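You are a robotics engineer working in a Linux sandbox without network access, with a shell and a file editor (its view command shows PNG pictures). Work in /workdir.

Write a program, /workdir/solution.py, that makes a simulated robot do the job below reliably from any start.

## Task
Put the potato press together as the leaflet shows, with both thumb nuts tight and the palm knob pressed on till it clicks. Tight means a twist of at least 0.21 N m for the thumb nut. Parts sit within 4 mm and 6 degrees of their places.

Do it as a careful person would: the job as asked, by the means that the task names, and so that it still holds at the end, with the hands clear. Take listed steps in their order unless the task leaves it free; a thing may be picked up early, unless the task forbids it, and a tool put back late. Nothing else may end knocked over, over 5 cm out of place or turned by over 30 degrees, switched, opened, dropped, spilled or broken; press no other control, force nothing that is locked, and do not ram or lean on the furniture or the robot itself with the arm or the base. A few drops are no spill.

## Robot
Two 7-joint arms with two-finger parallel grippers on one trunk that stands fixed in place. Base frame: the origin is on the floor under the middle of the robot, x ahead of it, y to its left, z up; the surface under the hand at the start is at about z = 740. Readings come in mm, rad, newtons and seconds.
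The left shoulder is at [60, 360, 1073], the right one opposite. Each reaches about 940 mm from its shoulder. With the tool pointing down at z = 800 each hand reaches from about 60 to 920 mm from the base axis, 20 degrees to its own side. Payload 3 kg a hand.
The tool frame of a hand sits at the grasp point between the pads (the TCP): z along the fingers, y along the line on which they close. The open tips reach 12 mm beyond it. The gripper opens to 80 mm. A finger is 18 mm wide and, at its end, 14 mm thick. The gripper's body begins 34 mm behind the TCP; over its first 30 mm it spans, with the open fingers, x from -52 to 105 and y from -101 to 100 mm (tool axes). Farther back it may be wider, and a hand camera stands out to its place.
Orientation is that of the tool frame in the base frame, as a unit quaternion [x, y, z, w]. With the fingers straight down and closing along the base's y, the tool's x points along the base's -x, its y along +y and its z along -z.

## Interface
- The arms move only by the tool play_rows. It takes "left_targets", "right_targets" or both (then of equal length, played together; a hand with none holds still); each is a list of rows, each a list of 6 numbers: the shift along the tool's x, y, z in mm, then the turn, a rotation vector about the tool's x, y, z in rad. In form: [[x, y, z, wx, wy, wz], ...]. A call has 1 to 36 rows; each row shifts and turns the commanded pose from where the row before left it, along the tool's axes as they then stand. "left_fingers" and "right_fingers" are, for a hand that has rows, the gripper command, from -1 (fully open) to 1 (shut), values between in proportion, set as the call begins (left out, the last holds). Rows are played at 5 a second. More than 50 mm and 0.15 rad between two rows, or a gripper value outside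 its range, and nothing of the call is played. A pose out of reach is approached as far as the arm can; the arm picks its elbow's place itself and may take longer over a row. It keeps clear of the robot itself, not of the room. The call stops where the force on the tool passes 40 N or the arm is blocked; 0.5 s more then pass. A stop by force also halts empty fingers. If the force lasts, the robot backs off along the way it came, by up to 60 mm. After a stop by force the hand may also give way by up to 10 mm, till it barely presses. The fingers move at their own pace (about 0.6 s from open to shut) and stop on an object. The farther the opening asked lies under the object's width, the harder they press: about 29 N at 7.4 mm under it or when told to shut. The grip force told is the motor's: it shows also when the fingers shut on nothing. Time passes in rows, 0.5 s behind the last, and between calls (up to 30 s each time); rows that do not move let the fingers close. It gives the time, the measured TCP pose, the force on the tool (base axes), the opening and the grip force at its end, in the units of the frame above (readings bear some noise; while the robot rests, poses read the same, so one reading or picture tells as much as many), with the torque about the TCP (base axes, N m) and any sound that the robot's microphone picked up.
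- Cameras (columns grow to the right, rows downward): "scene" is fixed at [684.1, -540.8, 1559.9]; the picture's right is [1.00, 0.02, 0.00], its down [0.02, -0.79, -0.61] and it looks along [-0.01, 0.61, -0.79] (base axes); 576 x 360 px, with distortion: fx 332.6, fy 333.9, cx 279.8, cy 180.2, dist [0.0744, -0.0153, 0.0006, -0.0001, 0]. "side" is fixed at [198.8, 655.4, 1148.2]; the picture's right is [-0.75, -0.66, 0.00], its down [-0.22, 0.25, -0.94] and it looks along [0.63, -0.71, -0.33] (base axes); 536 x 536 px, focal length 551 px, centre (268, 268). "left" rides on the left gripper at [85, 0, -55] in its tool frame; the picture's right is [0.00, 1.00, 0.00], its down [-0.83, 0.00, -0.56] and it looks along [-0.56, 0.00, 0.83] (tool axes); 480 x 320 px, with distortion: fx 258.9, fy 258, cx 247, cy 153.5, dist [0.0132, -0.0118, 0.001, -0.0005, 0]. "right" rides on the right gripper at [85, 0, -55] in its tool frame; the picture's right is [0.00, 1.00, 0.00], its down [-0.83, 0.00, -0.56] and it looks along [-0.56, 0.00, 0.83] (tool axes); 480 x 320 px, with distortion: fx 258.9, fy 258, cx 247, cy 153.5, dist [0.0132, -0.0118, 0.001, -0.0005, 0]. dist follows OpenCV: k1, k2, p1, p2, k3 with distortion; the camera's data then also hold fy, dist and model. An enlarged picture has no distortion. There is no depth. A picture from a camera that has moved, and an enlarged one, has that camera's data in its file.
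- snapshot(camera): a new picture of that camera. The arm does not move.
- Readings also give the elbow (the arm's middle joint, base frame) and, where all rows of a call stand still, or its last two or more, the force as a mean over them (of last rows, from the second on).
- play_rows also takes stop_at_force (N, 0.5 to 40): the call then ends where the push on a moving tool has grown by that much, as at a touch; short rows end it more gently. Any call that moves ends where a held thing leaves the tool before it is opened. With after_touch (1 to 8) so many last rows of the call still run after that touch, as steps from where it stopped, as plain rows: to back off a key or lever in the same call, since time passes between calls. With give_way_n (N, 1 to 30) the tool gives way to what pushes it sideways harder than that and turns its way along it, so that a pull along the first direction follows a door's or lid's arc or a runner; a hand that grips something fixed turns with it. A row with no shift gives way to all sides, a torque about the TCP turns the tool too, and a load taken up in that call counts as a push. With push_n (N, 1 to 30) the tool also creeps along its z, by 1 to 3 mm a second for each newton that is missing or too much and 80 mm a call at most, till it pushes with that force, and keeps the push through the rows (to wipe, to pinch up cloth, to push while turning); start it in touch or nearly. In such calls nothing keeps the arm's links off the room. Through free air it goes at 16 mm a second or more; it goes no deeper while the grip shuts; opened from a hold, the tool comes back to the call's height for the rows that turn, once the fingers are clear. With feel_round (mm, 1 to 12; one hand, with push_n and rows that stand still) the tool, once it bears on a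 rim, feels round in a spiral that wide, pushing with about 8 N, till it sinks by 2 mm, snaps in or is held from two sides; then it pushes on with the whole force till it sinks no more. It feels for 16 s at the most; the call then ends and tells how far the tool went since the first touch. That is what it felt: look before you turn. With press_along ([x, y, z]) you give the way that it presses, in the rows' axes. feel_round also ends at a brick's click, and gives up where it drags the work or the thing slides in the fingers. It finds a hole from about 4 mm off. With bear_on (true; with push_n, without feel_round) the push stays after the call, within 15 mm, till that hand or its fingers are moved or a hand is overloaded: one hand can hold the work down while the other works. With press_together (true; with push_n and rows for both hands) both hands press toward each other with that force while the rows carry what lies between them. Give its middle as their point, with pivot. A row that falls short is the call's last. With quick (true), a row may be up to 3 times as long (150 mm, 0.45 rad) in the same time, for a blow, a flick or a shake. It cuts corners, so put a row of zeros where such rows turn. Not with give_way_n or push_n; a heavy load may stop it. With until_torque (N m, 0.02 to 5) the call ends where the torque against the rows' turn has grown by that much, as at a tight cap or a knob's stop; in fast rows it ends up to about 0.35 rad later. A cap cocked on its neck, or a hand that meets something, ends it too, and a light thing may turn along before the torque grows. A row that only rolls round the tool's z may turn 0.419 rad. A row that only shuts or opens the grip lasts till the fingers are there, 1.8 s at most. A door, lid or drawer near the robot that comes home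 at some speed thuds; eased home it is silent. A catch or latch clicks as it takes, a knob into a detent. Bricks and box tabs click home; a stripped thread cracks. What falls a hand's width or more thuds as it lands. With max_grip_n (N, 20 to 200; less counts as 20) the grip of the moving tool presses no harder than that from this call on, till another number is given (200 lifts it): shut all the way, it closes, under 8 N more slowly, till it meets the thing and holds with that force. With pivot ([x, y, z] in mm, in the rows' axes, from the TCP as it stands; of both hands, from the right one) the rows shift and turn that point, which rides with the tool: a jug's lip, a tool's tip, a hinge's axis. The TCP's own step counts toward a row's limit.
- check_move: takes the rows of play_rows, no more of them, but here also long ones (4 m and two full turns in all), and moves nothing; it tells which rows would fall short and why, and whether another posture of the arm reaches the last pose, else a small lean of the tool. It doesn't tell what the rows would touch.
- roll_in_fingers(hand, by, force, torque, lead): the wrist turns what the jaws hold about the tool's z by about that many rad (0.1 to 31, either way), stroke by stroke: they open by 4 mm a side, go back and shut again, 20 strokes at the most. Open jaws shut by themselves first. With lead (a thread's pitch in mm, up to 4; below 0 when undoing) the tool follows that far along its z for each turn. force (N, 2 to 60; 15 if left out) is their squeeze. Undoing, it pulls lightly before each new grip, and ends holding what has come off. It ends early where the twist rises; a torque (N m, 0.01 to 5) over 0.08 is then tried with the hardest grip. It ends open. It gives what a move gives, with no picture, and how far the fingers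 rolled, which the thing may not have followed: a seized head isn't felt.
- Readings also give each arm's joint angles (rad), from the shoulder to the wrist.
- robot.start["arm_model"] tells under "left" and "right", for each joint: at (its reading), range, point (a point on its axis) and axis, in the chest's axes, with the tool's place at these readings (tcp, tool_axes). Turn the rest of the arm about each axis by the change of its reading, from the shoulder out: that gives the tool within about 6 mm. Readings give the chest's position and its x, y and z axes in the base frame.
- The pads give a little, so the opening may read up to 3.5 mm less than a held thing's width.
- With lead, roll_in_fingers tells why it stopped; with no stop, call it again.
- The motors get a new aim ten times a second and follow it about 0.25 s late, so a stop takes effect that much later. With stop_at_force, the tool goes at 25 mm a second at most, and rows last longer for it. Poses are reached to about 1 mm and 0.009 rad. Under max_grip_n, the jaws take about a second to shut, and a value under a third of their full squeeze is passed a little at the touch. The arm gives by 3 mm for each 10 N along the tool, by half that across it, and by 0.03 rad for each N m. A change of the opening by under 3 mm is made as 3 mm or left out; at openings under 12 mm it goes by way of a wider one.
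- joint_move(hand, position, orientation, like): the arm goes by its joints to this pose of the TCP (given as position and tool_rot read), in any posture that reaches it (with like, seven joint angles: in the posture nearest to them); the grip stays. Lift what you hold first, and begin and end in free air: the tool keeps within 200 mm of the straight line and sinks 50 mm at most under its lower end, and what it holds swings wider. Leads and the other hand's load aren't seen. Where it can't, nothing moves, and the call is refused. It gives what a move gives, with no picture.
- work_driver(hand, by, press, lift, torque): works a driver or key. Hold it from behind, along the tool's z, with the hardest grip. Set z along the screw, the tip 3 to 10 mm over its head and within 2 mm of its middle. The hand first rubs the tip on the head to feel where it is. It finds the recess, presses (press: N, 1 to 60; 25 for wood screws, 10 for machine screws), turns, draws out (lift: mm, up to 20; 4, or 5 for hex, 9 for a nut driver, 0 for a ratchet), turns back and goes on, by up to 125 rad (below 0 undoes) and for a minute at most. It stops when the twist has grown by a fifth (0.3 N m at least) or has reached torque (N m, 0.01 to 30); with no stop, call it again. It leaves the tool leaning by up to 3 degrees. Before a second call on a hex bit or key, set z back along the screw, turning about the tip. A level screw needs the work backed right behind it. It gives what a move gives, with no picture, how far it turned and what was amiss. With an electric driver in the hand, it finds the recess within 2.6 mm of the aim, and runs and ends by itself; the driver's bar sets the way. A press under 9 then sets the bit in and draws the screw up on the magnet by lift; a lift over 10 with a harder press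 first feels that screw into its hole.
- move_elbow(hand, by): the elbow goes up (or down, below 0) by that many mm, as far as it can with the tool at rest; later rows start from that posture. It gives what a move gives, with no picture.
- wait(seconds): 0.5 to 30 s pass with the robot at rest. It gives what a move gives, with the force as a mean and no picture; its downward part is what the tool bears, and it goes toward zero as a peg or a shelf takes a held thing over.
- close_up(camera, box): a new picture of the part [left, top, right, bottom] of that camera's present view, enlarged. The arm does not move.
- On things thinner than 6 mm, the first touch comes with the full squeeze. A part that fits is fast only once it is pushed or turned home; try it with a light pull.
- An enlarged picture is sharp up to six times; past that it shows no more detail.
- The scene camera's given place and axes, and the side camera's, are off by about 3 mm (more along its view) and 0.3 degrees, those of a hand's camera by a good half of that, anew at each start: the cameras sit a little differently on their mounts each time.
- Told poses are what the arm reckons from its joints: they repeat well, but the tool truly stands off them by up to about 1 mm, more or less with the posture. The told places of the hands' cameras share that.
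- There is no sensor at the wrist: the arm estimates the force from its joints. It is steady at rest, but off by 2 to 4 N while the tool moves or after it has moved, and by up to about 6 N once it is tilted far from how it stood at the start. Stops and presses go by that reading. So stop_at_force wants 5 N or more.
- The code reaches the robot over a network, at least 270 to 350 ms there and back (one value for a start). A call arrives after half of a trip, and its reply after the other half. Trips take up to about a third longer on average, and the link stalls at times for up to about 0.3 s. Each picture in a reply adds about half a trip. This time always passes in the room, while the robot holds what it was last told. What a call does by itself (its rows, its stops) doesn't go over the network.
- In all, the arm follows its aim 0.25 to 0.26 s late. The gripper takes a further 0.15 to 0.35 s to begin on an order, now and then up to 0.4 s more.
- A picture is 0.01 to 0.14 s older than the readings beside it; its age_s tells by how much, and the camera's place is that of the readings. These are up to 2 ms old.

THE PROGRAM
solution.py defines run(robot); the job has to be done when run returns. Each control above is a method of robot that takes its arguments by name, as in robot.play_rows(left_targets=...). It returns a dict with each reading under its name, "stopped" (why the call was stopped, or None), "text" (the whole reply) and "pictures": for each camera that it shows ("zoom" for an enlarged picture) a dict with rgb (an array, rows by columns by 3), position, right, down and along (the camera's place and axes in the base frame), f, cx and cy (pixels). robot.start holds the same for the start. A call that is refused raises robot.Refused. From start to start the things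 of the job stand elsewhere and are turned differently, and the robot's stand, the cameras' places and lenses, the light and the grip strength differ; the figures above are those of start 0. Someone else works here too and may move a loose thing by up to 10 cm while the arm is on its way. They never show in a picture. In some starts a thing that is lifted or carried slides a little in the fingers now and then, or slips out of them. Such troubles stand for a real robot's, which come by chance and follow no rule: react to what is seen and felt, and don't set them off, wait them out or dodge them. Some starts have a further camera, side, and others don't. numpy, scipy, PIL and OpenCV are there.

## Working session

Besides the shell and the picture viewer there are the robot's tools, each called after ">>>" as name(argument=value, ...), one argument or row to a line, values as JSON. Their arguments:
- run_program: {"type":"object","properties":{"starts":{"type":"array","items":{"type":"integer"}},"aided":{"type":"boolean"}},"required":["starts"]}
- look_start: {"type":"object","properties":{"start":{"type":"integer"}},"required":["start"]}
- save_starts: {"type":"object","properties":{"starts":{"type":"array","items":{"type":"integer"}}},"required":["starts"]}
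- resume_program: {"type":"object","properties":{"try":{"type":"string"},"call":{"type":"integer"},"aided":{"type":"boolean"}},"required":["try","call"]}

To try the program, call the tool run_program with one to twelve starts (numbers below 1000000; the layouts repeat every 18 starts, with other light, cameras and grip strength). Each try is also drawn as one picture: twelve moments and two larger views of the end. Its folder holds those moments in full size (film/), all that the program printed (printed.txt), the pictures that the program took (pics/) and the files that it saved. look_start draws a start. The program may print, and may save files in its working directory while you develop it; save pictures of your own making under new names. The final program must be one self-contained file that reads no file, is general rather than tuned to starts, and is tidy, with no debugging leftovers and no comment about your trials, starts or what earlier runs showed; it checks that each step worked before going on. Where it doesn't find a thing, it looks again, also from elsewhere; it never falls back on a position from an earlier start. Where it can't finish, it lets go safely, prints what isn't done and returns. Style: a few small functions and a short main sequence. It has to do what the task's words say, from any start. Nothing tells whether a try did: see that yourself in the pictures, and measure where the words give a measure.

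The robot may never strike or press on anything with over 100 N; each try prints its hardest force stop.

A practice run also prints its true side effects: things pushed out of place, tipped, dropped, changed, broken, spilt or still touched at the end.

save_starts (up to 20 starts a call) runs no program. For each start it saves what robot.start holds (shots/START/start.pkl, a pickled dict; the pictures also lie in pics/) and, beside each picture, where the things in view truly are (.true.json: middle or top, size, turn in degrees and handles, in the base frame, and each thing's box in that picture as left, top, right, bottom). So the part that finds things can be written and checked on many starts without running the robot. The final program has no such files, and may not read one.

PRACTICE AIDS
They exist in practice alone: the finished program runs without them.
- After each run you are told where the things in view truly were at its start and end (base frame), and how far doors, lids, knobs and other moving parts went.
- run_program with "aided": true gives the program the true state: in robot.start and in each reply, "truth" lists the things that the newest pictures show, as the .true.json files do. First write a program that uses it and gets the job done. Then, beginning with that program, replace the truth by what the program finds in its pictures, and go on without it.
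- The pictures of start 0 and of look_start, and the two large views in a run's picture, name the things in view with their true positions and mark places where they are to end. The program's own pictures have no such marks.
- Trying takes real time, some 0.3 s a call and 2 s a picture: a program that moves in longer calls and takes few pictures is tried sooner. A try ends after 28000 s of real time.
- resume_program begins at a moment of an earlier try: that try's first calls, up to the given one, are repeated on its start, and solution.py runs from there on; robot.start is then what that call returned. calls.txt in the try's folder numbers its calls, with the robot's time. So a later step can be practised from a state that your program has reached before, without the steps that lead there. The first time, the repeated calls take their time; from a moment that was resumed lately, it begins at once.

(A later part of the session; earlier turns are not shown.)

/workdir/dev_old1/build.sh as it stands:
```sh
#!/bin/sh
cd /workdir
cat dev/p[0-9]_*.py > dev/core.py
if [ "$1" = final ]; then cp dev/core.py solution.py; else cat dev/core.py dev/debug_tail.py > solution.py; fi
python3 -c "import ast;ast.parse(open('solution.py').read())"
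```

```bash
cd /workdir; cat solution.py | head -520
```

```text
"""Puts the potato press together. Lengths are in mm; a pose is a 4 x 4 matrix."""
from contextlib import suppress
from dataclasses import dataclass
from itertools import chain, islice, product

import cv2
import numpy as np
from numpy.linalg import inv, norm
from scipy.ndimage import maximum_filter
from scipy.spatial import cKDTree
from scipy.spatial.transform import Rotation

TABLE = 740.0


# ---------------------------------------------------------------- geometry

def pose(xyz=(0, 0, 0), turn=(0, 0, 0)):
    matrix = np.eye(4)
    matrix[:3, :3] = Rotation.from_rotvec(turn).as_matrix()
    matrix[:3, 3] = xyz
    return matrix


def up(height):
    return pose((0, 0, height))


def at_height(matrix, z):
    return up(z - matrix[2, 3]) @ matrix


def spin(degrees):
    return pose(turn=(0, 0, np.radians(degrees)))


def lean(degrees):
    return pose(turn=(0, np.radians(degrees), 0))


def apply(matrix, points):
    return np.asarray(points, float) @ matrix[..., :3, :3].swapaxes(-1, -2) + (
        matrix[:3, 3] if matrix.ndim == 2 else matrix[:, None, :3, 3])


def turn_of(matrix):
    return Rotation.from_matrix(matrix[:3, :3]).as_rotvec()


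def heading(matrix):
    """Turn about the vertical in degrees, read from the y axis."""
    return np.degrees(np.arctan2(-matrix[0, 1], matrix[1, 1]))


def slope(matrix):
    """Degrees between the z axis and straight up."""
    return np.degrees(np.arccos(np.clip(matrix[2, 2], -1, 1)))


# ---------------------------------------------------------------- the parts

@dataclass(frozen=True)
class Solid:
    """An upright cylinder of radius rx or, given ry, a block with these half widths."""
    z0: float
    z1: float
    rx: float
    ry: float = 0
    x: float = 0
    y: float = 0
    bore: float = 0
    top: float = 0      # the radius of the upper edge, where that is rounded off


@dataclass(frozen=True)
class Shape:
    """A part with its foot at z = 0."""
    name: str
    solids: tuple
    rims: tuple = ()    # further circular edges, as (x, radius, z)
    face: float = 0     # the height of the level face by which it is found
    grip: float = 0     # how high above the foot the finger tips reach down to
    width: float = 0    # between the pads
    squeeze: float = 80     # how far under that width the jaws are told to go
    grip_turns: tuple = (0,)
    falls: tuple = ()   # the tilts at which it may lie after a fall, and from which it has to be righted
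    foot: float = 0     # how high above the foot it is then taken
    plain: float = 0.56     # with this share of its outline in the pictures, it is plain to see

    @property
    def round(self):
        return not any(s.ry for s in self.solids)

    @property
    def height(self):
        return max(s.z1 for s in self.solids)

    @property
    def spins(self):
        """The turns about its axis that leave the part looking the same."""
        return [spin(angle) for angle in range(0, 360, 5 if self.round else 180)]


POSTS = (-70, 70)
BASE = Shape("press base",
             (Solid(0, 15.3, 95, 55), *(Solid(15.3, 144.5, 6, x=x) for x in POSTS),
              *(Solid(146, 169, 4, x=x) for x in POSTS)),
             ((0, 31, 15.3), *((x, 3, 170) for x in POSTS)), face=15.3)
SLEEVE = Shape("spacer sleeve", (Solid(0, 42, 11),), ((0, 6.55, 40.5), (0, 6.55, 1.5)),
               face=41.5, grip=30, width=22, falls=(90,), foot=14)
CUP = Shape("mash cup", (Solid(2.5, 37.2, 30),), ((0, 26.7, 37.2), (0, 27.7, 0)),
            face=37.2, grip=22, width=60, falls=(90, 180), foot=9)
CRADLE = Shape("hopper cradle",
               (Solid(0, 12, 37, bore=31), Solid(0, 12, 24.5, 12.4, -59.5), Solid(0, 12, 24.5, 12.4, 59.5)),
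               ((0, 32, 12), (0, 28, 0), *((x, 7.2, z) for x in POSTS for z in (0, 12))),
               face=12, grip=1.5, width=74, grip_turns=(40, -40), falls=(180,), foot=4.5)
DISC = Shape("ricing disc", (Solid(0.4, 1.9, 29.6),), face=1.9, grip=-2.5, width=59, plain=0.6)
TUBE = Shape("hopper tube", (Solid(0, 59.5, 29.9, bore=28),), ((0, 27.9, 60), (0, 27.9, 0)),
             face=60, grip=42, width=60, falls=(90,), foot=20)
PLUNGER = Shape("press plunger", (Solid(0, 11.8, 26.2), Solid(12, 103.6, 6), Solid(102, 114, 4)),
                ((0, 2.9, 115.1),), face=11.8, grip=82, width=12, falls=(103,), foot=35, plain=0.4)
BRIDGE = Shape("bridge bar", (Solid(0, 12, 86, 14),), ((0, 7, 12), *((x, 4.5, 12) for x in POSTS)),
               face=12, grip=1.5, width=28, plain=0.72)
NUT = Shape("thumb nut", (Solid(4.3, 15.2, 14), Solid(0, 4.3, 8)), ((0, 4.3, 15.2), (0, 4.3, 0)),
            face=15.2, grip=4, width=30, falls=(180,), foot=6)
RING = Shape("buffer ring", (Solid(0.5, 8.5, 13),), ((0, 6.75, 7.6),), face=8.3, grip=1.5, width=26, squeeze=2.2)
KNOB = Shape("palm knob", (Solid(1.7, 22.4, 21, top=19.45),), ((0, 4.2, 0),),
             face=22.4, grip=5, width=42, falls=(180,), foot=9)
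REST = Shape("disc rest", (Solid(0, 8, 25), Solid(8, 20, 18)), face=20)
LEAFLET = Shape("leaflet", (Solid(-1, 0, 210, 148, y=148),))
SPOT = Shape("spot to press on", (Solid(0, 1, 1),))


def standing(shape):
    """How a thing is laid out on the table."""
    if shape is LEAFLET:
        return pose((0, 0, 5), (np.radians(60), 0, 0))
    return up(REST.face if shape is DISC else 0)


def lying(shape, tilt):
    """The part tilted by so many degrees, a long one about its length, with its lowest point at z = 0."""
    tipped = lean(tilt) if shape.round else pose(turn=(np.radians(tilt), 0, 0))
    return up(-apply(tipped, skin(shape.solids))[:, 2].min()) @ tipped if tilt else up(0)


def landing(shape, at):
    """The way of resting on a level face that is most like this pose."""
    return lying(shape, min((0, *shape.falls), key=lambda tilt: abs(tilt - slope(at))))


def settled(shape, at):
    """The nearest pose in which the part rests flat on the table, or on its rest."""
    rest, axis = landing(shape, at), np.cross((0, 0, 1), at[:3, 2])
    turned = pose(turn=axis / (norm(axis) + 1e-9) * np.radians(slope(rest) - slope(at))) @ pose(turn=turn_of(at))
    return pose((*at[:2, 3], TABLE + rest[2, 3] + REST.face * (shape is DISC and at[2, 3] > TABLE + 15))) @ turned


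def propped(shape, at):
    """Whether the part leans or lies on something else."""
    flat = settled(shape, at)
    return abs(slope(at) - slope(flat)) > 5 or abs(at[2, 3] - flat[2, 3]) > 3


def end_over_end(shape, at):
    return at @ up(shape.height) @ lean(180)


def circle(x, y, radius, z):
    count = int(24 + 1.5 * radius)
    angle, piece = np.linspace(0, 2 * np.pi, count, endpoint=False), 2 * np.pi * radius / count
    cos, sin = np.cos(angle), np.sin(angle)
    return np.c_[x + radius * cos, y + radius * sin, z + 0 * cos, -piece * sin, piece * cos, 0 * cos]


def line(a, b):
    a, b = np.array(a, float), np.array(b, float)
    count = int(np.clip(norm(b - a) / 3, 4, 40))
    share = (np.arange(count)[:, None] + 0.5) / count
    return np.c_[a + share * (b - a), np.tile((b - a) / count, (count, 1))]


def edges(solid, eye):
    """Rows of (point, short piece of the edge there) along the edges that the solid can show to this eye."""
    s = solid
    if s.ry:
        corners = [(s.x + i * s.rx, s.y + j * s.ry) for i, j in ((1, 1), (-1, 1), (-1, -1), (1, -1))]
        return [line((*corners[i - 1], z), (*corners[i], z)) for i in range(4) for z in (s.z0, s.z1)]
    toward = np.arctan2(eye[1] - s.y, eye[0] - s.x)
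    aside = np.arccos(s.rx / max(s.rx, np.hypot(eye[0] - s.x, eye[1] - s.y)))
    flanks = [(s.x + s.rx * np.cos(a), s.y + s.rx * np.sin(a)) for a in (toward - aside, toward + aside)]
    return ([circle(s.x, s.y, s.rx, s.z0), circle(s.x, s.y, s.top or s.rx, s.z1)]
            + [line((*p, s.z0), (*p, s.z1)) for p in flanks if s.z1 - s.z0 > 4 and aside > 0.3])


def on_side(at):
    return 45 < slope(at) < 135


def levelled(shape, at):
    """A level frame with the part's heading, at the point where the fingers take it."""
    return pose(apply(at, (0, 0, shape.grip))) @ spin(heading(at))


def hidden(points, eye, solids, grow=-0.25):
    """Which of the points have one of the solids between them and the eye."""
    ray = eye - points + 1e-9
    result = np.zeros(len(points), bool)
    for s in solids:
        start = points - (s.x, s.y, (s.z0 + s.z1) / 2)
        half = np.array([s.rx, s.ry or s.rx, (s.z1 - s.z0) / 2]) + grow
        a, b = (-half - start) / ray, (half - start) / ray
        enter, leave = np.minimum(a, b).max(1), np.maximum(a, b).min(1)
        if not s.ry:
            length = (ray[:, :2] ** 2).sum(1)
            nearest = -(start[:, :2] * ray[:, :2]).sum(1) / length
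            chord = nearest ** 2 - ((start[:, :2] ** 2).sum(1) - half[0] ** 2) / length
            chord = np.sqrt(np.maximum(chord, 0))
            enter, leave = np.maximum(enter, nearest - chord), np.minimum(leave, nearest + chord)
        enter, leave = np.maximum(enter, 0), np.minimum(leave, 1)
        widest = np.maximum(*(norm(start[:, :2] + share[:, None] * ray[:, :2], axis=1) for share in (enter, leave)))
        result |= (enter < leave) & (widest >= s.bore)
    return result


def outline(shape, eye):
    """Points and tangents of the edges that an eye sees, all in the part's own frame."""
    rows = np.concatenate([e for s in shape.solids for e in edges(s, eye)])
    rows = [rows[~hidden(rows[:, :3], eye, shape.solids)]]
    for x, radius, z in shape.rims:
        rim = circle(x, 0, radius, z)
        rows.append(rim[~hidden(rim[:, :3] + 3 * eye / norm(eye), eye, shape.solids)])
    rows = np.concatenate(rows)
    return rows[:, :3], rows[:, 3:]


def skin(solids):
    """Points spread over the solids' surface."""
    points = []
    for s in solids:
        levels = np.linspace(s.z0, s.z1, int((s.z1 - s.z0) / 8) + 2)
        if s.ry:
            across = [np.linspace(c - r, c + r, int(r / 4) + 2) for c, r in ((s.x, s.rx), (s.y, s.ry))]
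            points.append(np.array(list(product(*across, levels))))
        else:
            points += [circle(s.x, s.y, s.rx, z)[::2, :3] for z in levels]
    return np.concatenate(points)


def depth_in(solid, points):
    """How deep the points lie in the solid; below 0, how far they are from it."""
    s = solid
    local = np.abs(points - (s.x, s.y, (s.z0 + s.z1) / 2))
    across = local[:, :2] - (s.rx, s.ry) if s.ry else norm(local[:, :2], axis=1) - s.rx
    beyond = np.c_[across, local[:, 2] - (s.z1 - s.z0) / 2]
    return -norm(np.maximum(beyond, 0), axis=1) - np.minimum(beyond.max(1), 0)


def hand_solids(opening):
    """The gripper, its camera and the wrist, in the tool's frame; the fingers come first."""
    fingers = [Solid(z0, z1, half, thick / 2, y=side * (opening / 2 + gap + thick / 2))
               for side in (-1, 1)
               for z0, z1, half, gap, thick in ((-5, 12, 9, 0, 14), (-19, -5, 10, 6, 15), (-33, -19, 11, 13, 13))]
    return (*fingers, Solid(-60, -33, 23, 104), Solid(-152, -60, 32, 104), Solid(-300, -107, 46, 46),
            Solid(-80, -44, 12, 16, -40), Solid(-84, -46, 19, 18, 91), Solid(-100, -68, 30, 8, 57))


@dataclass(eq=False)
class Thing:
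    shape: Shape
    pose: np.ndarray
    seat: np.ndarray = None     # its place on the base, once it is fitted

    @property
    def points(self):
        return apply(self.pose, skin(self.shape.solids))

    def overlaps(self, other):
        """Whether some of the other's core lies within it."""
        core = apply(inv(self.pose), other.points + 0.2 * (other.points.mean(0) - other.points))
        return any((depth_in(s, core) > 0).any() for s in self.shape.solids)

    def clear_of(self, others):
        return not any(self.overlaps(other) or other.overlaps(self) for other in others)


# ---------------------------------------------------------------- seeing

def camera_pose(picture):
    axes = np.c_[picture["right"], picture["down"], picture["along"]]
    return pose(picture["position"], Rotation.from_matrix(axes).as_rotvec())


def edge_field(image):
    """Each pixel's edge as a vector at twice its angle; its length nears 1 at a clear edge."""
    image = cv2.GaussianBlur(image, (0, 0), 0.9)
    gx, gy = (cv2.Sobel(image, -1, *axis, scale=1 / 8) for axis in ((1, 0), (0, 1)))
    xx, yy, xy = (gx * gx).sum(2), (gy * gy).sum(2), (gx * gy).sum(2)
    faint = (0.035 * (image.mean(2) + 30)) ** 2
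    return np.dstack([xx - yy, 2 * xy]) / (xx + yy + faint)[..., None]


def sample(image, pixels, mode=cv2.INTER_LINEAR):
    flat = pixels.reshape(len(pixels), -1, 2).astype(np.float32)
    return cv2.remap(image, flat, None, mode).reshape(*pixels.shape[:-1], -1)


class View:
    """A picture of a hand's camera, with the poses of the camera and the tool."""

    def __init__(self, picture, camera, tool, opening):
        self.picture, self.camera, self.tool, self.opening = picture, camera, tool, opening
        self.rgb = picture["rgb"].astype(np.float32)
        self.smooth = cv2.GaussianBlur(self.rgb, (0, 0), 0.8)
        self.field, self.mask = edge_field(self.rgb), None

    def pixels(self, points, camera=None):
        p = self.picture
        local = apply(inv(self.camera if camera is None else camera), points)
        depth = np.maximum(local[..., 2], 1)
        x, y = local[..., 0] / depth, local[..., 1] / depth
        k1, k2, p1, p2, _ = p.get("dist", [0] * 5)
        r2 = np.minimum(x * x + y * y, 3)
        gain = 1 + k1 * r2 + k2 * r2 * r2
        x, y = x * gain + 2 * p1 * x * y + p2 * (r2 + 2 * x * x), y * gain + 2 * p2 * x * y + p1 * (r2 + 2 * y * y)
        return np.stack([p["cx"] + p["f"] * x, p["cy"] + p.get("fy", p["f"]) * y], -1) - 0.5

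    def covers(self, others):
        return [(self.tool, hand_solids(self.opening)[:6])] + [(t.pose, t.shape.solids) for t in others]

    def shows(self, points, others=()):
        """Which points lie in the picture and behind neither the fingers nor the other things."""
        pixels = self.pixels(points)
        seen = ((pixels > 3) & (pixels < np.array(self.rgb.shape[1::-1]) - 4)).all(1)
        for frame, solids in self.covers(others):
            back = inv(frame)
            seen &= ~hidden(apply(back, points), apply(back, self.camera[:3, 3]), solids,
                            0.7 if frame is self.tool else -0.4)
        return seen

    def without(self, others):
        """The view with no edges on the picture's border, the fingers and the other things."""
        mask = np.zeros(self.rgb.shape[:2], np.float32)
        mask[2:-2, 2:-2] = 1
        for frame, solids in self.covers(others):
            for solid in solids[1:] if solids is BASE.solids else solids:
                points = apply(frame, skin((solid,)))
                pixels = self.pixels(points[apply(inv(self.camera), points)[:, 2] > 20])
                if len(pixels):
                    cv2.fillConvexPoly(mask, cv2.convexHull(pixels.round().astype(np.int32)), 0)
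        view = View(self.picture, self.camera, self.tool, self.opening)
        view.mask = cv2.erode(mask, np.ones((3, 3)))
        view.field *= view.mask[..., None]
        return view

    def trace(self, shape, at, others=()):
        """The visible edge points of a part (own frame), their pixels, the normals and the lengths there."""
        points, tangents = outline(shape, apply(inv(at), self.camera[:3, 3]))
        seen = self.shows(apply(at, points), others)
        points, tangents = points[seen], tangents[seen]
        pixels = self.pixels(apply(at, points))
        along = 20 * (self.pixels(apply(at, points + tangents / 20)) - pixels)
        lengths = norm(along, axis=1) + 1e-9
        return points, pixels, along[:, ::-1] * (-1, 1) / lengths[:, None], lengths

    def nearest_edges(self, pixels, normals, reach):
        """The best edge within reach along each normal, and a weight for its clearness."""
        steps = np.arange(-reach - 1, reach + 1.01, 0.5)
        strip = pixels[:, None] + steps[:, None] * normals[:, None]
        aside = 1.5 * normals[:, None, ::-1] * (1, -1)
        profile = sum(sample(self.smooth, strip + k * aside, cv2.INTER_CUBIC) for k in (-1, 0, 1)) / 3
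        rise = norm(profile[:, 2:] - profile[:, :-2], axis=2)
        before, here, after, steps = rise[:, :-2], rise[:, 1:-1], rise[:, 2:], steps[2:-2]
        merit = (here >= before) * (here > after) * np.sqrt(here) * np.exp(-0.7 * (steps / reach) ** 2)
        best = np.arange(len(pixels)), merit.argmax(1)
        bend = np.minimum(before[best] - 2 * here[best] + after[best], -1e-6)
        offset = steps[best[1]] + np.clip(0.25 * (before[best] - after[best]) / bend, -0.5, 0.5)
        return pixels + offset[:, None] * normals, (merit[best] > 0) * here[best] ** 2 / (here[best] ** 2 + 25)


def support(shape, at, views, others=(), nearby=None):
    """Which share of the part's outline lies on edges in the pictures, at a pose or at each of some nearby."""
    total, length = np.zeros(() if nearby is None else len(nearby)), 0
    for view in views:
        points, _, normals, lengths = view.trace(shape, at, others)
        if len(points):
            doubled = np.c_[normals[:, 0] ** 2 - normals[:, 1] ** 2, 2 * normals.prod(1)]
            pixels = view.pixels(apply(at if nearby is None else nearby, points))
            total += (sample(view.field, pixels) * doubled).sum(-1) @ lengths
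            length += lengths.sum()
    return total / max(length, 150)


def evidence(shape, at, views, others):
    """Like support, but the more so the longer the outline is that agrees."""
    return (support(shape, at, views, others) - 0.35) * sum(view.trace(shape, at, others)[3].sum() for view in views)


def search(shape, at, views, ranges, others):
    """The best pose in a grid round the given one; ranges are x, y, z (mm), tip and turn (rad)."""
    step = 3 * min(norm(view.camera[:3, 3] - at[:3, 3]) / view.picture["f"] for view in views)
    size = np.abs(skin(shape.solids) - (0, 0, shape.grip)).max()
    x, y, z, tips, turns = (np.linspace(-half, half, 2 * min(round(half / stride), 36) + 1) * (half > stride / 2)
                            for half, stride in zip(ranges, (step, step, step, 2 * step / size, step / size)))
    shifts = np.tile(np.eye(4), (len(x) * len(y) * len(z), 1, 1))
    shifts[:, :3, 3] = list(product(x, y, z))
    best, frame = (-1, at), levelled(shape, at)
    for tip, turn in product(tips, (0,) if shape.round and abs(at[2, 2]) > 0.99 else turns):
        turned = pose(turn=(0, tip, turn)) @ inv(frame) @ at
        poses = frame @ shifts @ turned
        scores = support(shape, frame @ turned, views, others, poses)
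        if scores.max() > best[0]:
            best = scores.max(), poses[scores.argmax()]
    return best[1]


def fit(shape, at, views, spread, others=(), lens=False, reaches=(4, 3, 2, 2, 1.5)):
    """Draws the part's outline onto the pictures' edges.

    spread tells how far each shift (mm) and turn (rad) of the part may be off. With lens, the
    camera's place on its mount is fitted too. Returns the pose and that correction.
    """
    spread = np.array([*spread, *([3, 3, 3, 0.003, 0.003, 0.003] if lens else [])], float)
    frame = levelled(shape, at)

    def poses(values):
        step = np.r_[values * spread, np.zeros(6)]
        return frame @ pose(step[:3], step[3:6]) @ inv(frame) @ at, pose(step[6:9], step[9:12])

    def misses(values):
        part, mount = poses(values)
        return np.concatenate([((view.pixels(apply(part, points), camera @ mount) - found) * normals).sum(1)
                               for view, camera, points, normals, found, _ in matches])

    values, cameras = np.zeros(len(spread)), [view.camera for view in views]
    for reach in reaches:
        matches = []
        for view, camera in zip(views, cameras):
            points, pixels, normals, _ = view.trace(shape, poses(values)[0], others)
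            if len(points):
                matches.append((view, camera, points, normals, *view.nearest_edges(pixels, normals, reach)))
        if not matches:
            break
        miss, clearness = misses(values), np.concatenate([m[-1] for m in matches])
        slopes = np.array([misses(values + 1e-3 * axis) - miss for axis in np.eye(len(values))]).T * 1e3
        step = np.zeros(len(values))
        for _ in range(6):
            weights = 0.5 * clearness / (1 + ((miss + slopes @ step) / (0.3 * reach)) ** 2)
            step = -np.linalg.solve(slopes.T * weights @ slopes + np.eye(len(values)),
                                    slopes.T * weights @ miss + values)
        values = values + step
        for view, camera in zip(views, cameras):
            view.camera = camera @ poses(values)[1]
    return poses(values)


def locate(shape, at, views, ranges, spread, others=(), **options):
    """A part's pose near the given one, and how well the pictures support it."""
    at = fit(shape, search(shape, at, views, ranges, others), views, spread, others, **options)[0]
    return at, support(shape, at, views, others)


def measure_load(shape, expected, view):
    """The pose of a part in the fingers, where it can slide down and swing between the pads."""
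    aside, swing = (0.02, 1e-3) if shape in (DISC, RING) else (1, 0.02)     # a flat circle hides its distance
    spread = aside, aside, 2, swing, swing, 1e-4 if shape.round else 0.03
    return locate(shape, expected, [view], (aside, aside, 5, 4 * swing, 0), spread)


CELL = 1.5
GRID = np.dstack(np.meshgrid(np.arange(470, 1020, CELL), np.arange(-420, 560, CELL)))
ON_TABLE = (5, 5, 0.01, 1e-4, 1e-4, 0.1)
PROPPED = (5, 5, 5, 0.15, 0.15, 0.1)


def plan_field(views, height):
    """The mean edge field of the pictures, laid onto a level plane over the table."""
    grid = np.dstack([GRID, np.full(GRID.shape[:2], TABLE + height)])
    total, count = 0, 0.5
    for view in views:
        pixels = view.pixels(grid)
        seen = sample(view.mask, pixels)
        total, count = total + edge_field(sample(view.rgb, pixels)) * seen, count + seen
    return total / count


def guesses(shape, views):
    """The poses on the table at which the pictures best show the edges of a thing's level face."""
    rest = standing(shape)
    height = apply(rest, (0, 0, shape.face))[2]
    points, tangents = outline(shape, apply(inv(rest), (0, 0, 1e4)))
    level = np.abs(apply(rest, points)[:, 2] - height) < 2
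    field, half = plan_field(views, height), int(norm(points[level, :2], axis=1).max() / CELL) + 2
    turns = (0,) if shape.round else range(-130, -50) if shape is LEAFLET else range(0, 180, 2)
    scores = []
    for turn in turns:
        placed = spin(turn) @ rest
        cells = np.round(apply(placed, points[level])[:, 1::-1] / CELL).astype(int) + half
        tx, ty, _ = placed[:3, :3] @ tangents[level].T / norm(tangents[level], axis=1)
        kernel = np.zeros((2 * half + 1, 2 * half + 1, 2), np.float32)
        np.add.at(kernel, tuple(cells.T), np.c_[ty * ty - tx * tx, -2 * tx * ty])
        scores.append(sum(cv2.filter2D(field[..., k], -1, kernel[..., k], borderType=cv2.BORDER_CONSTANT)
                          for k in (0, 1)))
    best, which = np.max(scores, 0), np.argmax(scores, 0)
    peaks = sorted(map(tuple, np.argwhere(best == maximum_filter(best, max(15, half)))), key=lambda c: -best[c])
    return [pose((*GRID[cell], TABLE)) @ spin(turns[which[cell]]) @ rest for cell in peaks[:6]]


def find(wanted, views, known, least):
    """As many of the wanted shapes as the pictures show standing on the table, beside the known things."""
    finds, bare = [], [view.without(known) for view in views]
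    for shape in dict.fromkeys(wanted):
        ranges, spread = (7, 7, 0, 0, 0.02), ON_TABLE
        if shape is LEAFLET:
            ranges, spread = (30, 3, 0, 0, 0), (10, 3, 3, 0.01, 0.01, 0.01)
        finds += [(shape, *locate(shape, at, views, ranges, spread, known)) for at in guesses(shape, bare)]
    found = []
    for shape, at, score in sorted(finds, key=lambda entry: -entry[2]):
        thing = Thing(shape, at)
        missing = wanted.count(shape) > sum(t.shape is shape for t in found)
```

```bash
cd /workdir; cat dev/build.sh; ls dev; cat dev/p1* dev/p2* dev/p3* dev/p4* > /tmp/new.py; wc -l /tmp/new.py; diff final_b.py /tmp/new.py
```

```text
#!/bin/sh
# build.sh [final | resume RUNDIR STEPINDEX]
cd /workdir
cat dev/p[0-9]_*.py | grep -v '# dbg$' > dev/core.py
if [ "$1" = final ]; then cp dev/core.py solution.py; else cat dev/p[0-9]_*.py dev/debug_tail.py > solution.py; fi
if [ "$1" = resume ]; then python3 - "$2" "$3" <<'PY'
import sys,pickle,base64
S=pickle.load(open(f'/workdir/runs/{sys.argv[1]}/states.pkl','rb'))
s=next(s for s in S if len(s['fitted'])==int(sys.argv[2]))
open('/workdir/solution.py','a').write(f"\n_STATE = {base64.b64encode(pickle.dumps(s))!r}\n")
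print('resume at call',s['calls'])
PY
fi
python3 -c "import ast;ast.parse(open('solution.py').read())"
build.sh
cal0.py
cal1.py
core.py
debug_tail.py
det.py
dims.py
ed.py
exp_base.py
exstat.py
geo.py
hunt_test.py
ik.py
last.sh
layout0.pkl
layout1.pkl
layout10.pkl
layout11.pkl
layout12.pkl
layout13.pkl
layout14.pkl
layout15.pkl
layout16.pkl
layout17.pkl
layout2.pkl
layout3.pkl
layout4.pkl
layout5.pkl
layout6.pkl
layout7.pkl
layout8.pkl
layout9.pkl
p1_shapes.py
p2_vision.py
p3_arm.py
p4_job.py
pl_find.py
pl_fit.py
pl_fit2.py
pl_fit3.py
plans.py
probe1.py
probe2.py
probe_disc.py
scores.py
sheet.py
show.py
st.py
state.py
sum.sh
sum2.sh
sv.py
t46.py
t47.py
t48.py
t49.py
t50.py
t_101.py
t_plunger.py
tmp.py
v0.py
vant.py
1475 /tmp/new.py
87a88
>     askew: tuple = ()   # the tilts at which it may stick in its place
117c118
< DISC = Shape("ricing disc", (Solid(0.4, 1.9, 29.6),), face=1.9, grip=-2.5, width=59, plain=0.6)
---
> DISC = Shape("ricing disc", (Solid(0.4, 1.9, 29.6),), face=1.9, grip=-2.5, width=59, askew=(6, 10, 14), plain=0.6)
119c120
<              face=60, grip=42, width=60, falls=(90,), foot=20)
---
>              face=60, grip=42, width=60, falls=(90,), foot=20, askew=(6, 10, 14))
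121c122,123
<                 ((0, 2.9, 115.1),), face=11.8, grip=82, width=12, falls=(103,), foot=35, plain=0.4)
---
>                 ((0, 2.9, 115.1),), face=11.8, grip=82, width=12, falls=(103,), foot=35,
>                 askew=tuple(range(9, 46, 4)), plain=0.4)
280c282,283
<         core = apply(inv(self.pose), other.points + 0.2 * (other.points.mean(0) - other.points))
---
>         skins = [skin([s]) for s in other.shape.solids]
>         core = apply(inv(self.pose) @ other.pose, np.concatenate([0.8 * p + 0.2 * p.mean(0) for p in skins]))
463c466
< def measure_load(shape, expected, view):
---
> def measure_load(shape, expected, view, others=()):
467c470,483
<     return locate(shape, expected, [view], (aside, aside, 5, 4 * swing, 0), spread)
---
>     return locate(shape, expected, [view], (aside, aside, 5, 4 * swing, 0), spread, others)
> 
> 
> def locate_about(shape, seat, depth, views, others):
>     """The best pose for a part on the way into a seat that deep: upright, askew, or off its middle at the mouth."""
>     middle, along, aside = seat @ up(depth / 2), depth / 2 + 4, 4 if shape is PLUNGER else 20
>     askew = sorted((search(shape, middle @ spin(turn) @ lean(tilt), views, (aside, 0, along, 0, 0), others)
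>                     for turn, tilt in product(range(0, 360, 5), shape.askew)),
>                    key=lambda at: -support(shape, at, views, others))
>     at, score = locate(shape, middle, views, (1.5, 1.5, along, 0, 0), (1, 1, 3, 0.01, 0.01, 0.01), others)
>     finds = [(at, score + 0.03), locate(shape, seat @ up(depth - 2), views, (40, 40, 0, 0, 0.2), PROPPED, others),
>              *(locate(shape, at, views, (3, 3, 3, 0.05, 0.05), PROPPED, others) for at in askew[:5])]
>     print('   about', [((inv(seat) @ a)[:3, 3].round().tolist(), round(slope(a)), round(float(s), 2)) for a, s in finds[:4]])  # dbg
>     return max(finds, key=lambda find: find[1])
522a539
>             thing.score = score  # dbg
542a560
>                 if score > shape.plain - 0.1: print('      hunt', at[:3, 3].round(), slope(at).round(), score.round(2))  # dbg
631a650
>         if not stopped and not arrived: print('   SHORT', way[-1][:3, 3].round(1), miss[:3, 3].round(1), turn_of(miss).round(3))  # dbg
766a786
>     shown: float = 0.5  # at least this share of its outline shows when it is on the base
770c790
<          Step(CUP, 0, 10, 16, 10),
---
>          Step(CUP, 0, 10, 16, 10, shown=0.72),
772,775c792,795
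<          Step(DISC, 0, 61, 74, 73),
<          Step(TUBE, 0, 63, 70, 63),
<          Step(PLUNGER, 0, 63, 123, 63, push=True),
<          Step(BRIDGE, 0, 146, 178, 146, leans=(-12, 36)),
---
>          Step(DISC, 0, 61, 74, 73, shown=0.72),
>          Step(TUBE, 0, 63, 70, 63, shown=0.62),
>          Step(PLUNGER, 0, 63, 123, 63, push=True, shown=0.39),
>          Step(BRIDGE, 0, 146, 178, 146, leans=(-12, 36), shown=0.62),
910a931,934
>     @property
>     def steps_left(self):
>         return STEPS[len(self.fitted):]
> 
952a977
>         print('lens', arm.side, lens[:3, 3].round(2), (turn_of(lens) * 1e3).round(1), at[:3, 3].round(2), heading(at).round(2), support(BASE, at, views).round(2))  # dbg
973a999,1000
>         print('survey', ' '.join(f"{t.shape.name.split()[-1]} {t.pose[:2, 3].round()} {getattr(t, 'score', 0):.2f}" for t in self.loose))  # dbg
>         _keep('survey', views)  # dbg
994a1022
>         print('   examine', [(a[:3, 3].round().tolist(), round(slope(a)), round(float(support(shape, a, views, others)), 2), round(evidence(shape, a, views, others))) for a in finds], _true(self, Thing(shape, at)))  # dbg
998a1027
>         print('   backdrop', support(shape, at, self.backdrop).round(2), found)  # dbg
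1005,1011c1034,1042
<         ends = [Thing(step.shape, self.place(step, height)).points for height in (step.seat, step.entry)]
<         *_, views = self.close_views(np.concatenate(ends))
<         at, score = locate(step.shape, self.place(step, (step.seat + step.entry) / 2), views,
<                            (1.5, 1.5, (step.entry - step.seat) / 2 + 4, 0, 0), (1, 1, 3, 0.01, 0.01, 0.01),
<                            self.others())
<         if score > step.shape.plain - 0.08:
<             self.loose.append(Thing(step.shape, at, inv(self.base.pose) @ at))
---
>         shape, seat = step.shape, self.place(step, step.seat)
>         *_, views = self.close_views(np.concatenate([Thing(shape, self.place(step, height)).points
>                                                      for height in (step.seat, step.entry)]))
>         at, score = locate_about(shape, seat, step.entry - step.seat, views, self.others())
>         print('   on base', (inv(self.base.pose) @ at)[:3, 3].round(1), slope(at).round(), score.round(2), _true(self, Thing(step.shape, at)))  # dbg
>         _keep('base', views)  # dbg
>         begun = norm((at - seat)[:2, 3]) < 8 if step.push else norm((at - seat)[:2, 3]) < 3.2 and slope(at) < 4
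>         if score > step.shown:
>             self.loose.append(Thing(shape, at, inv(self.base.pose) @ at if begun else None))
1032a1064
>         print('   base', at[:3, 3].round(2), heading(at).round(2), slope(at).round(2), score.round(2))  # dbg
1044c1076,1077
<             if score > thing.shape.plain - 0.1 and np.abs(off[:3, 3]).max() < 3.2 and slope(off) < 4:
---
>             print('   check', off[:3, 3].round(1), slope(off).round(1), score.round(2), _true(self, thing))  # dbg
>             if score > step.shown and np.abs(off[:3, 3]).max() < 3.2 and slope(off) < 4:
1068a1102
>         print('   pick', arm.side, (plan.start @ plan.hold)[:3, 3].round(1), heading(plan.start @ plan.hold).round(), 'tilt', np.degrees(np.arcsin((plan.start @ plan.hold)[2, 0])).round(), 'cost', round(plan.cost, 1))  # dbg
1072a1107
>         print('   seen', (at[:3, 3] - plan.start[:3, 3]).round(2), score.round(2), np.round(arm.read('joint angles'), 1))  # dbg
1090,1091c1125,1126
<         view = self.show_load(plan)
<         at, score = locate(shape, view.tool @ grip, [view], (2, 2, 0, 0, 0), (2, 2, 0.2, 1e-4, 1e-4, 0.02))
---
>         view, others = self.show_load(plan), self.others(self.thing)
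>         at, score = locate(shape, view.tool @ grip, [view], (2, 2, 0, 0, 0), (2, 2, 0.2, 1e-4, 1e-4, 0.02), others)
1093c1128,1129
<         plan.bias = inv(measure_load(shape, at, view)[0]) @ at
---
>         plan.bias = inv(measure_load(shape, at, view, others)[0]) @ at
>         print('   grip', plan.arm.opening, plan.arm.read('finger_force'), (inv(view.tool @ grip) @ at)[:3, 3].round(2), score.round(2), 'bias', plan.bias[:3, 3].round(1), np.degrees(turn_of(plan.bias)).round(1))  # dbg
1109a1146,1147
>         moved = inv(expected) @ thing.pose  # dbg
>         print('   held', moved[:3, 3].round(2), np.degrees(turn_of(moved)).round(1), score.round(2), plan.arm.opening, _true(self, thing))  # dbg
1123a1162
>         _inject(self, plan, goal, room)  # dbg
1135,1136c1174,1175
<     def drag(self):
<         """Draws the part into the open with the shut finger tips on it; from behind, they topple a bar on edge."""
---
>     def drag(self, ways, backs):
>         """Draws the part one of these ways with the shut finger tips on it, a share of the way behind its middle."""
1140,1142c1179,1180
<         top = np.r_[middle, body[aside < aside.min() + 8, 2].max()]
<         backs = (0.45, 0) if on_side(thing.pose) and not thing.shape.round else (0,)
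<         for back, way, tilt in product(backs, ways_out(thing, points), (0, 16, 32, 48)):
---
>         top = np.r_[middle, body[aside < aside.min() + 8, 2].max() + 2 * (thing.shape is DISC)]
>         for back, way, tilt in product(backs, ways, (0, 16, 32, 48)):
1146a1185
>                 print('   drag', arm.side, top.round(), way.round(), back, heading(tool).round(), slope(tool).round(), round(plan.cost, 1))  # dbg
1151a1191
>                 print('   dragged', (arm.tool - tool)[:3, 3].round(1), arm.read('wrist_force'), _extra(arm.reply))  # dbg
1161,1162c1201,1202
<         if not plan.arm:
<             self.drag()
---
>         if not plan.arm:    # pressed from behind, a bar on its edge topples
>             self.drag(ways_out(thing, points), (0.45, 0) if on_side(thing.pose) and not shape.round else (0,))
1176a1217
>                         print('   aside', self.thing.shape.name)  # dbg
1201a1243
>         print('   taken', taker.opening, taker.read('wrist_force'), giver.read('wrist_force'), _true(self, self.thing))  # dbg
1262a1305
>             print('   down', apply(inv(self.base.pose), (arm.tool @ inv(plan.hold))[:3, 3]).round(1), arm.read('wrist_force'), _extra(arm.reply))  # dbg
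1269a1313
>                 print('   feel', apply(inv(self.base.pose), (arm.tool @ inv(plan.hold))[:3, 3]).round(1), arm.read('wrist_force'), _extra(arm.reply))  # dbg
1281a1326
>         print('   wrench', arm.read('ft_torque')[2], arm.opening, arm.read('finger_force'), _extra(arm.reply))  # dbg
1290a1336
>             print('   roll', (arm.tool[:3, 3] - seat).round(1), arm.read('ft_torque'), arm.opening, _extra(arm.reply))  # dbg
1309a1356
>         print('   let go', _extra(plan.arm.reply))  # dbg
1311a1359,1377
>     def straighten(self):
>         """Swings a part that is wedged in its place upright about its foot; lifted, it would take the tube along."""
>         thing, shape, points = self.thing, self.thing.shape, self.obstacles(self.thing)
> 
>         def upright(at):
>             return pose(apply(at, (0, 0, shape.face / 2))) @ spin(heading(at)) @ up(-shape.face)
> 
>         def finishes(plan):
>             tool = upright(plan.start) @ plan.hold
>             return plan.arm.strain(tool) < np.inf and clearance(tool, gap(shape, plan.hold), points) > 2.5
> 
>         plans = [make_plan([arm], shape, [hold], thing.pose, None, points)
>                  for arm, hold in product(self.arms, top_holds(shape, -48, 48))]
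>         plan = min((plan for plan in plans if plan.arm and finishes(plan)), key=lambda p: p.cost, default=Plan(np.inf))
>         self.pick(plan)
>         plan.arm.move(upright(plan.start) @ plan.hold, stop_at_force=25)
>         thing.pose = plan.arm.tool @ inv(plan.hold)
>         print('   straightened', apply(inv(self.base.pose), thing.pose[:3, 3]).round(1), slope(thing.pose).round(1), plan.arm.read('wrist_force'), _extra(plan.arm.reply))  # dbg
> 
1315a1382,1388
>             if step.shape is DISC and self.thing.pose[2, 3] > TABLE + step.seat + 2.5:
>                 way = (self.place(step, 0) - self.thing.pose)[:3, 3] * (1, 1, 0)
>                 self.drag([way], [min(20, 34 - norm(way)) / norm(way)])    # pressed where the cradle bears it
>                 raise Setback("the ricing disc lay beside its seat")
>             if self.thing.seat is not None and slope(self.thing.pose) > 5:
>                 self.straighten()
>                 raise Setback(f"the {step.shape.name} stood askew")
1361c1434
<     def look_again(self, step, turn):
---
>     def look_again(self, turn):
1362a1436
>         step = self.steps_left[0]
1366c1440,1442
<         if lost.shape is step.shape and norm((lost.pose - self.place(step, 0))[:2, 3]) < 50:
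---
>         if step.shape is PLUNGER and support(TUBE, self.fitted[-1].pose, views, self.others(self.fitted[-1])) < 0.23:
>             self.fitted.pop()   # nothing holds the tube in yet
>         elif lost.shape is step.shape and norm((lost.pose - self.place(step, 0))[:2, 3]) < 70:
1372,1373c1448,1449
<     def do(self, step):
<         """Fits the step's part, with new looks and tries after setbacks; tells whether it is on."""
---
>     def fit_next(self):
>         """Fits the next part, with new looks and tries after setbacks; tells whether it is on."""
1377c1453
<                     self.look_again(step, turn)
---
>                     self.look_again(turn)
1380c1456
<                 self.fit_part(step)
---
>                 self.fit_part(self.steps_left[0])
1383a1460
>                 _trouble(self)  # dbg
1390,1391c1467,1470
<     for step in STEPS:
<         if not job.do(step):
---
>     _resume(job)  # dbg
>     while job.steps_left:
>         _mark(job, job.steps_left[0])  # dbg
>         if not job.fit_next():
1395,1396c1474,1475
<     left = [step.shape.name for step in STEPS[len(job.fitted):]]
<     print(f"Not fitted: {', '.join(left)}." if left else "The potato press is put together.")
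---
>     left = ", ".join(step.shape.name for step in job.steps_left)
>     print(f"Not fitted: {left}." if left else "The potato press is put together.")
```

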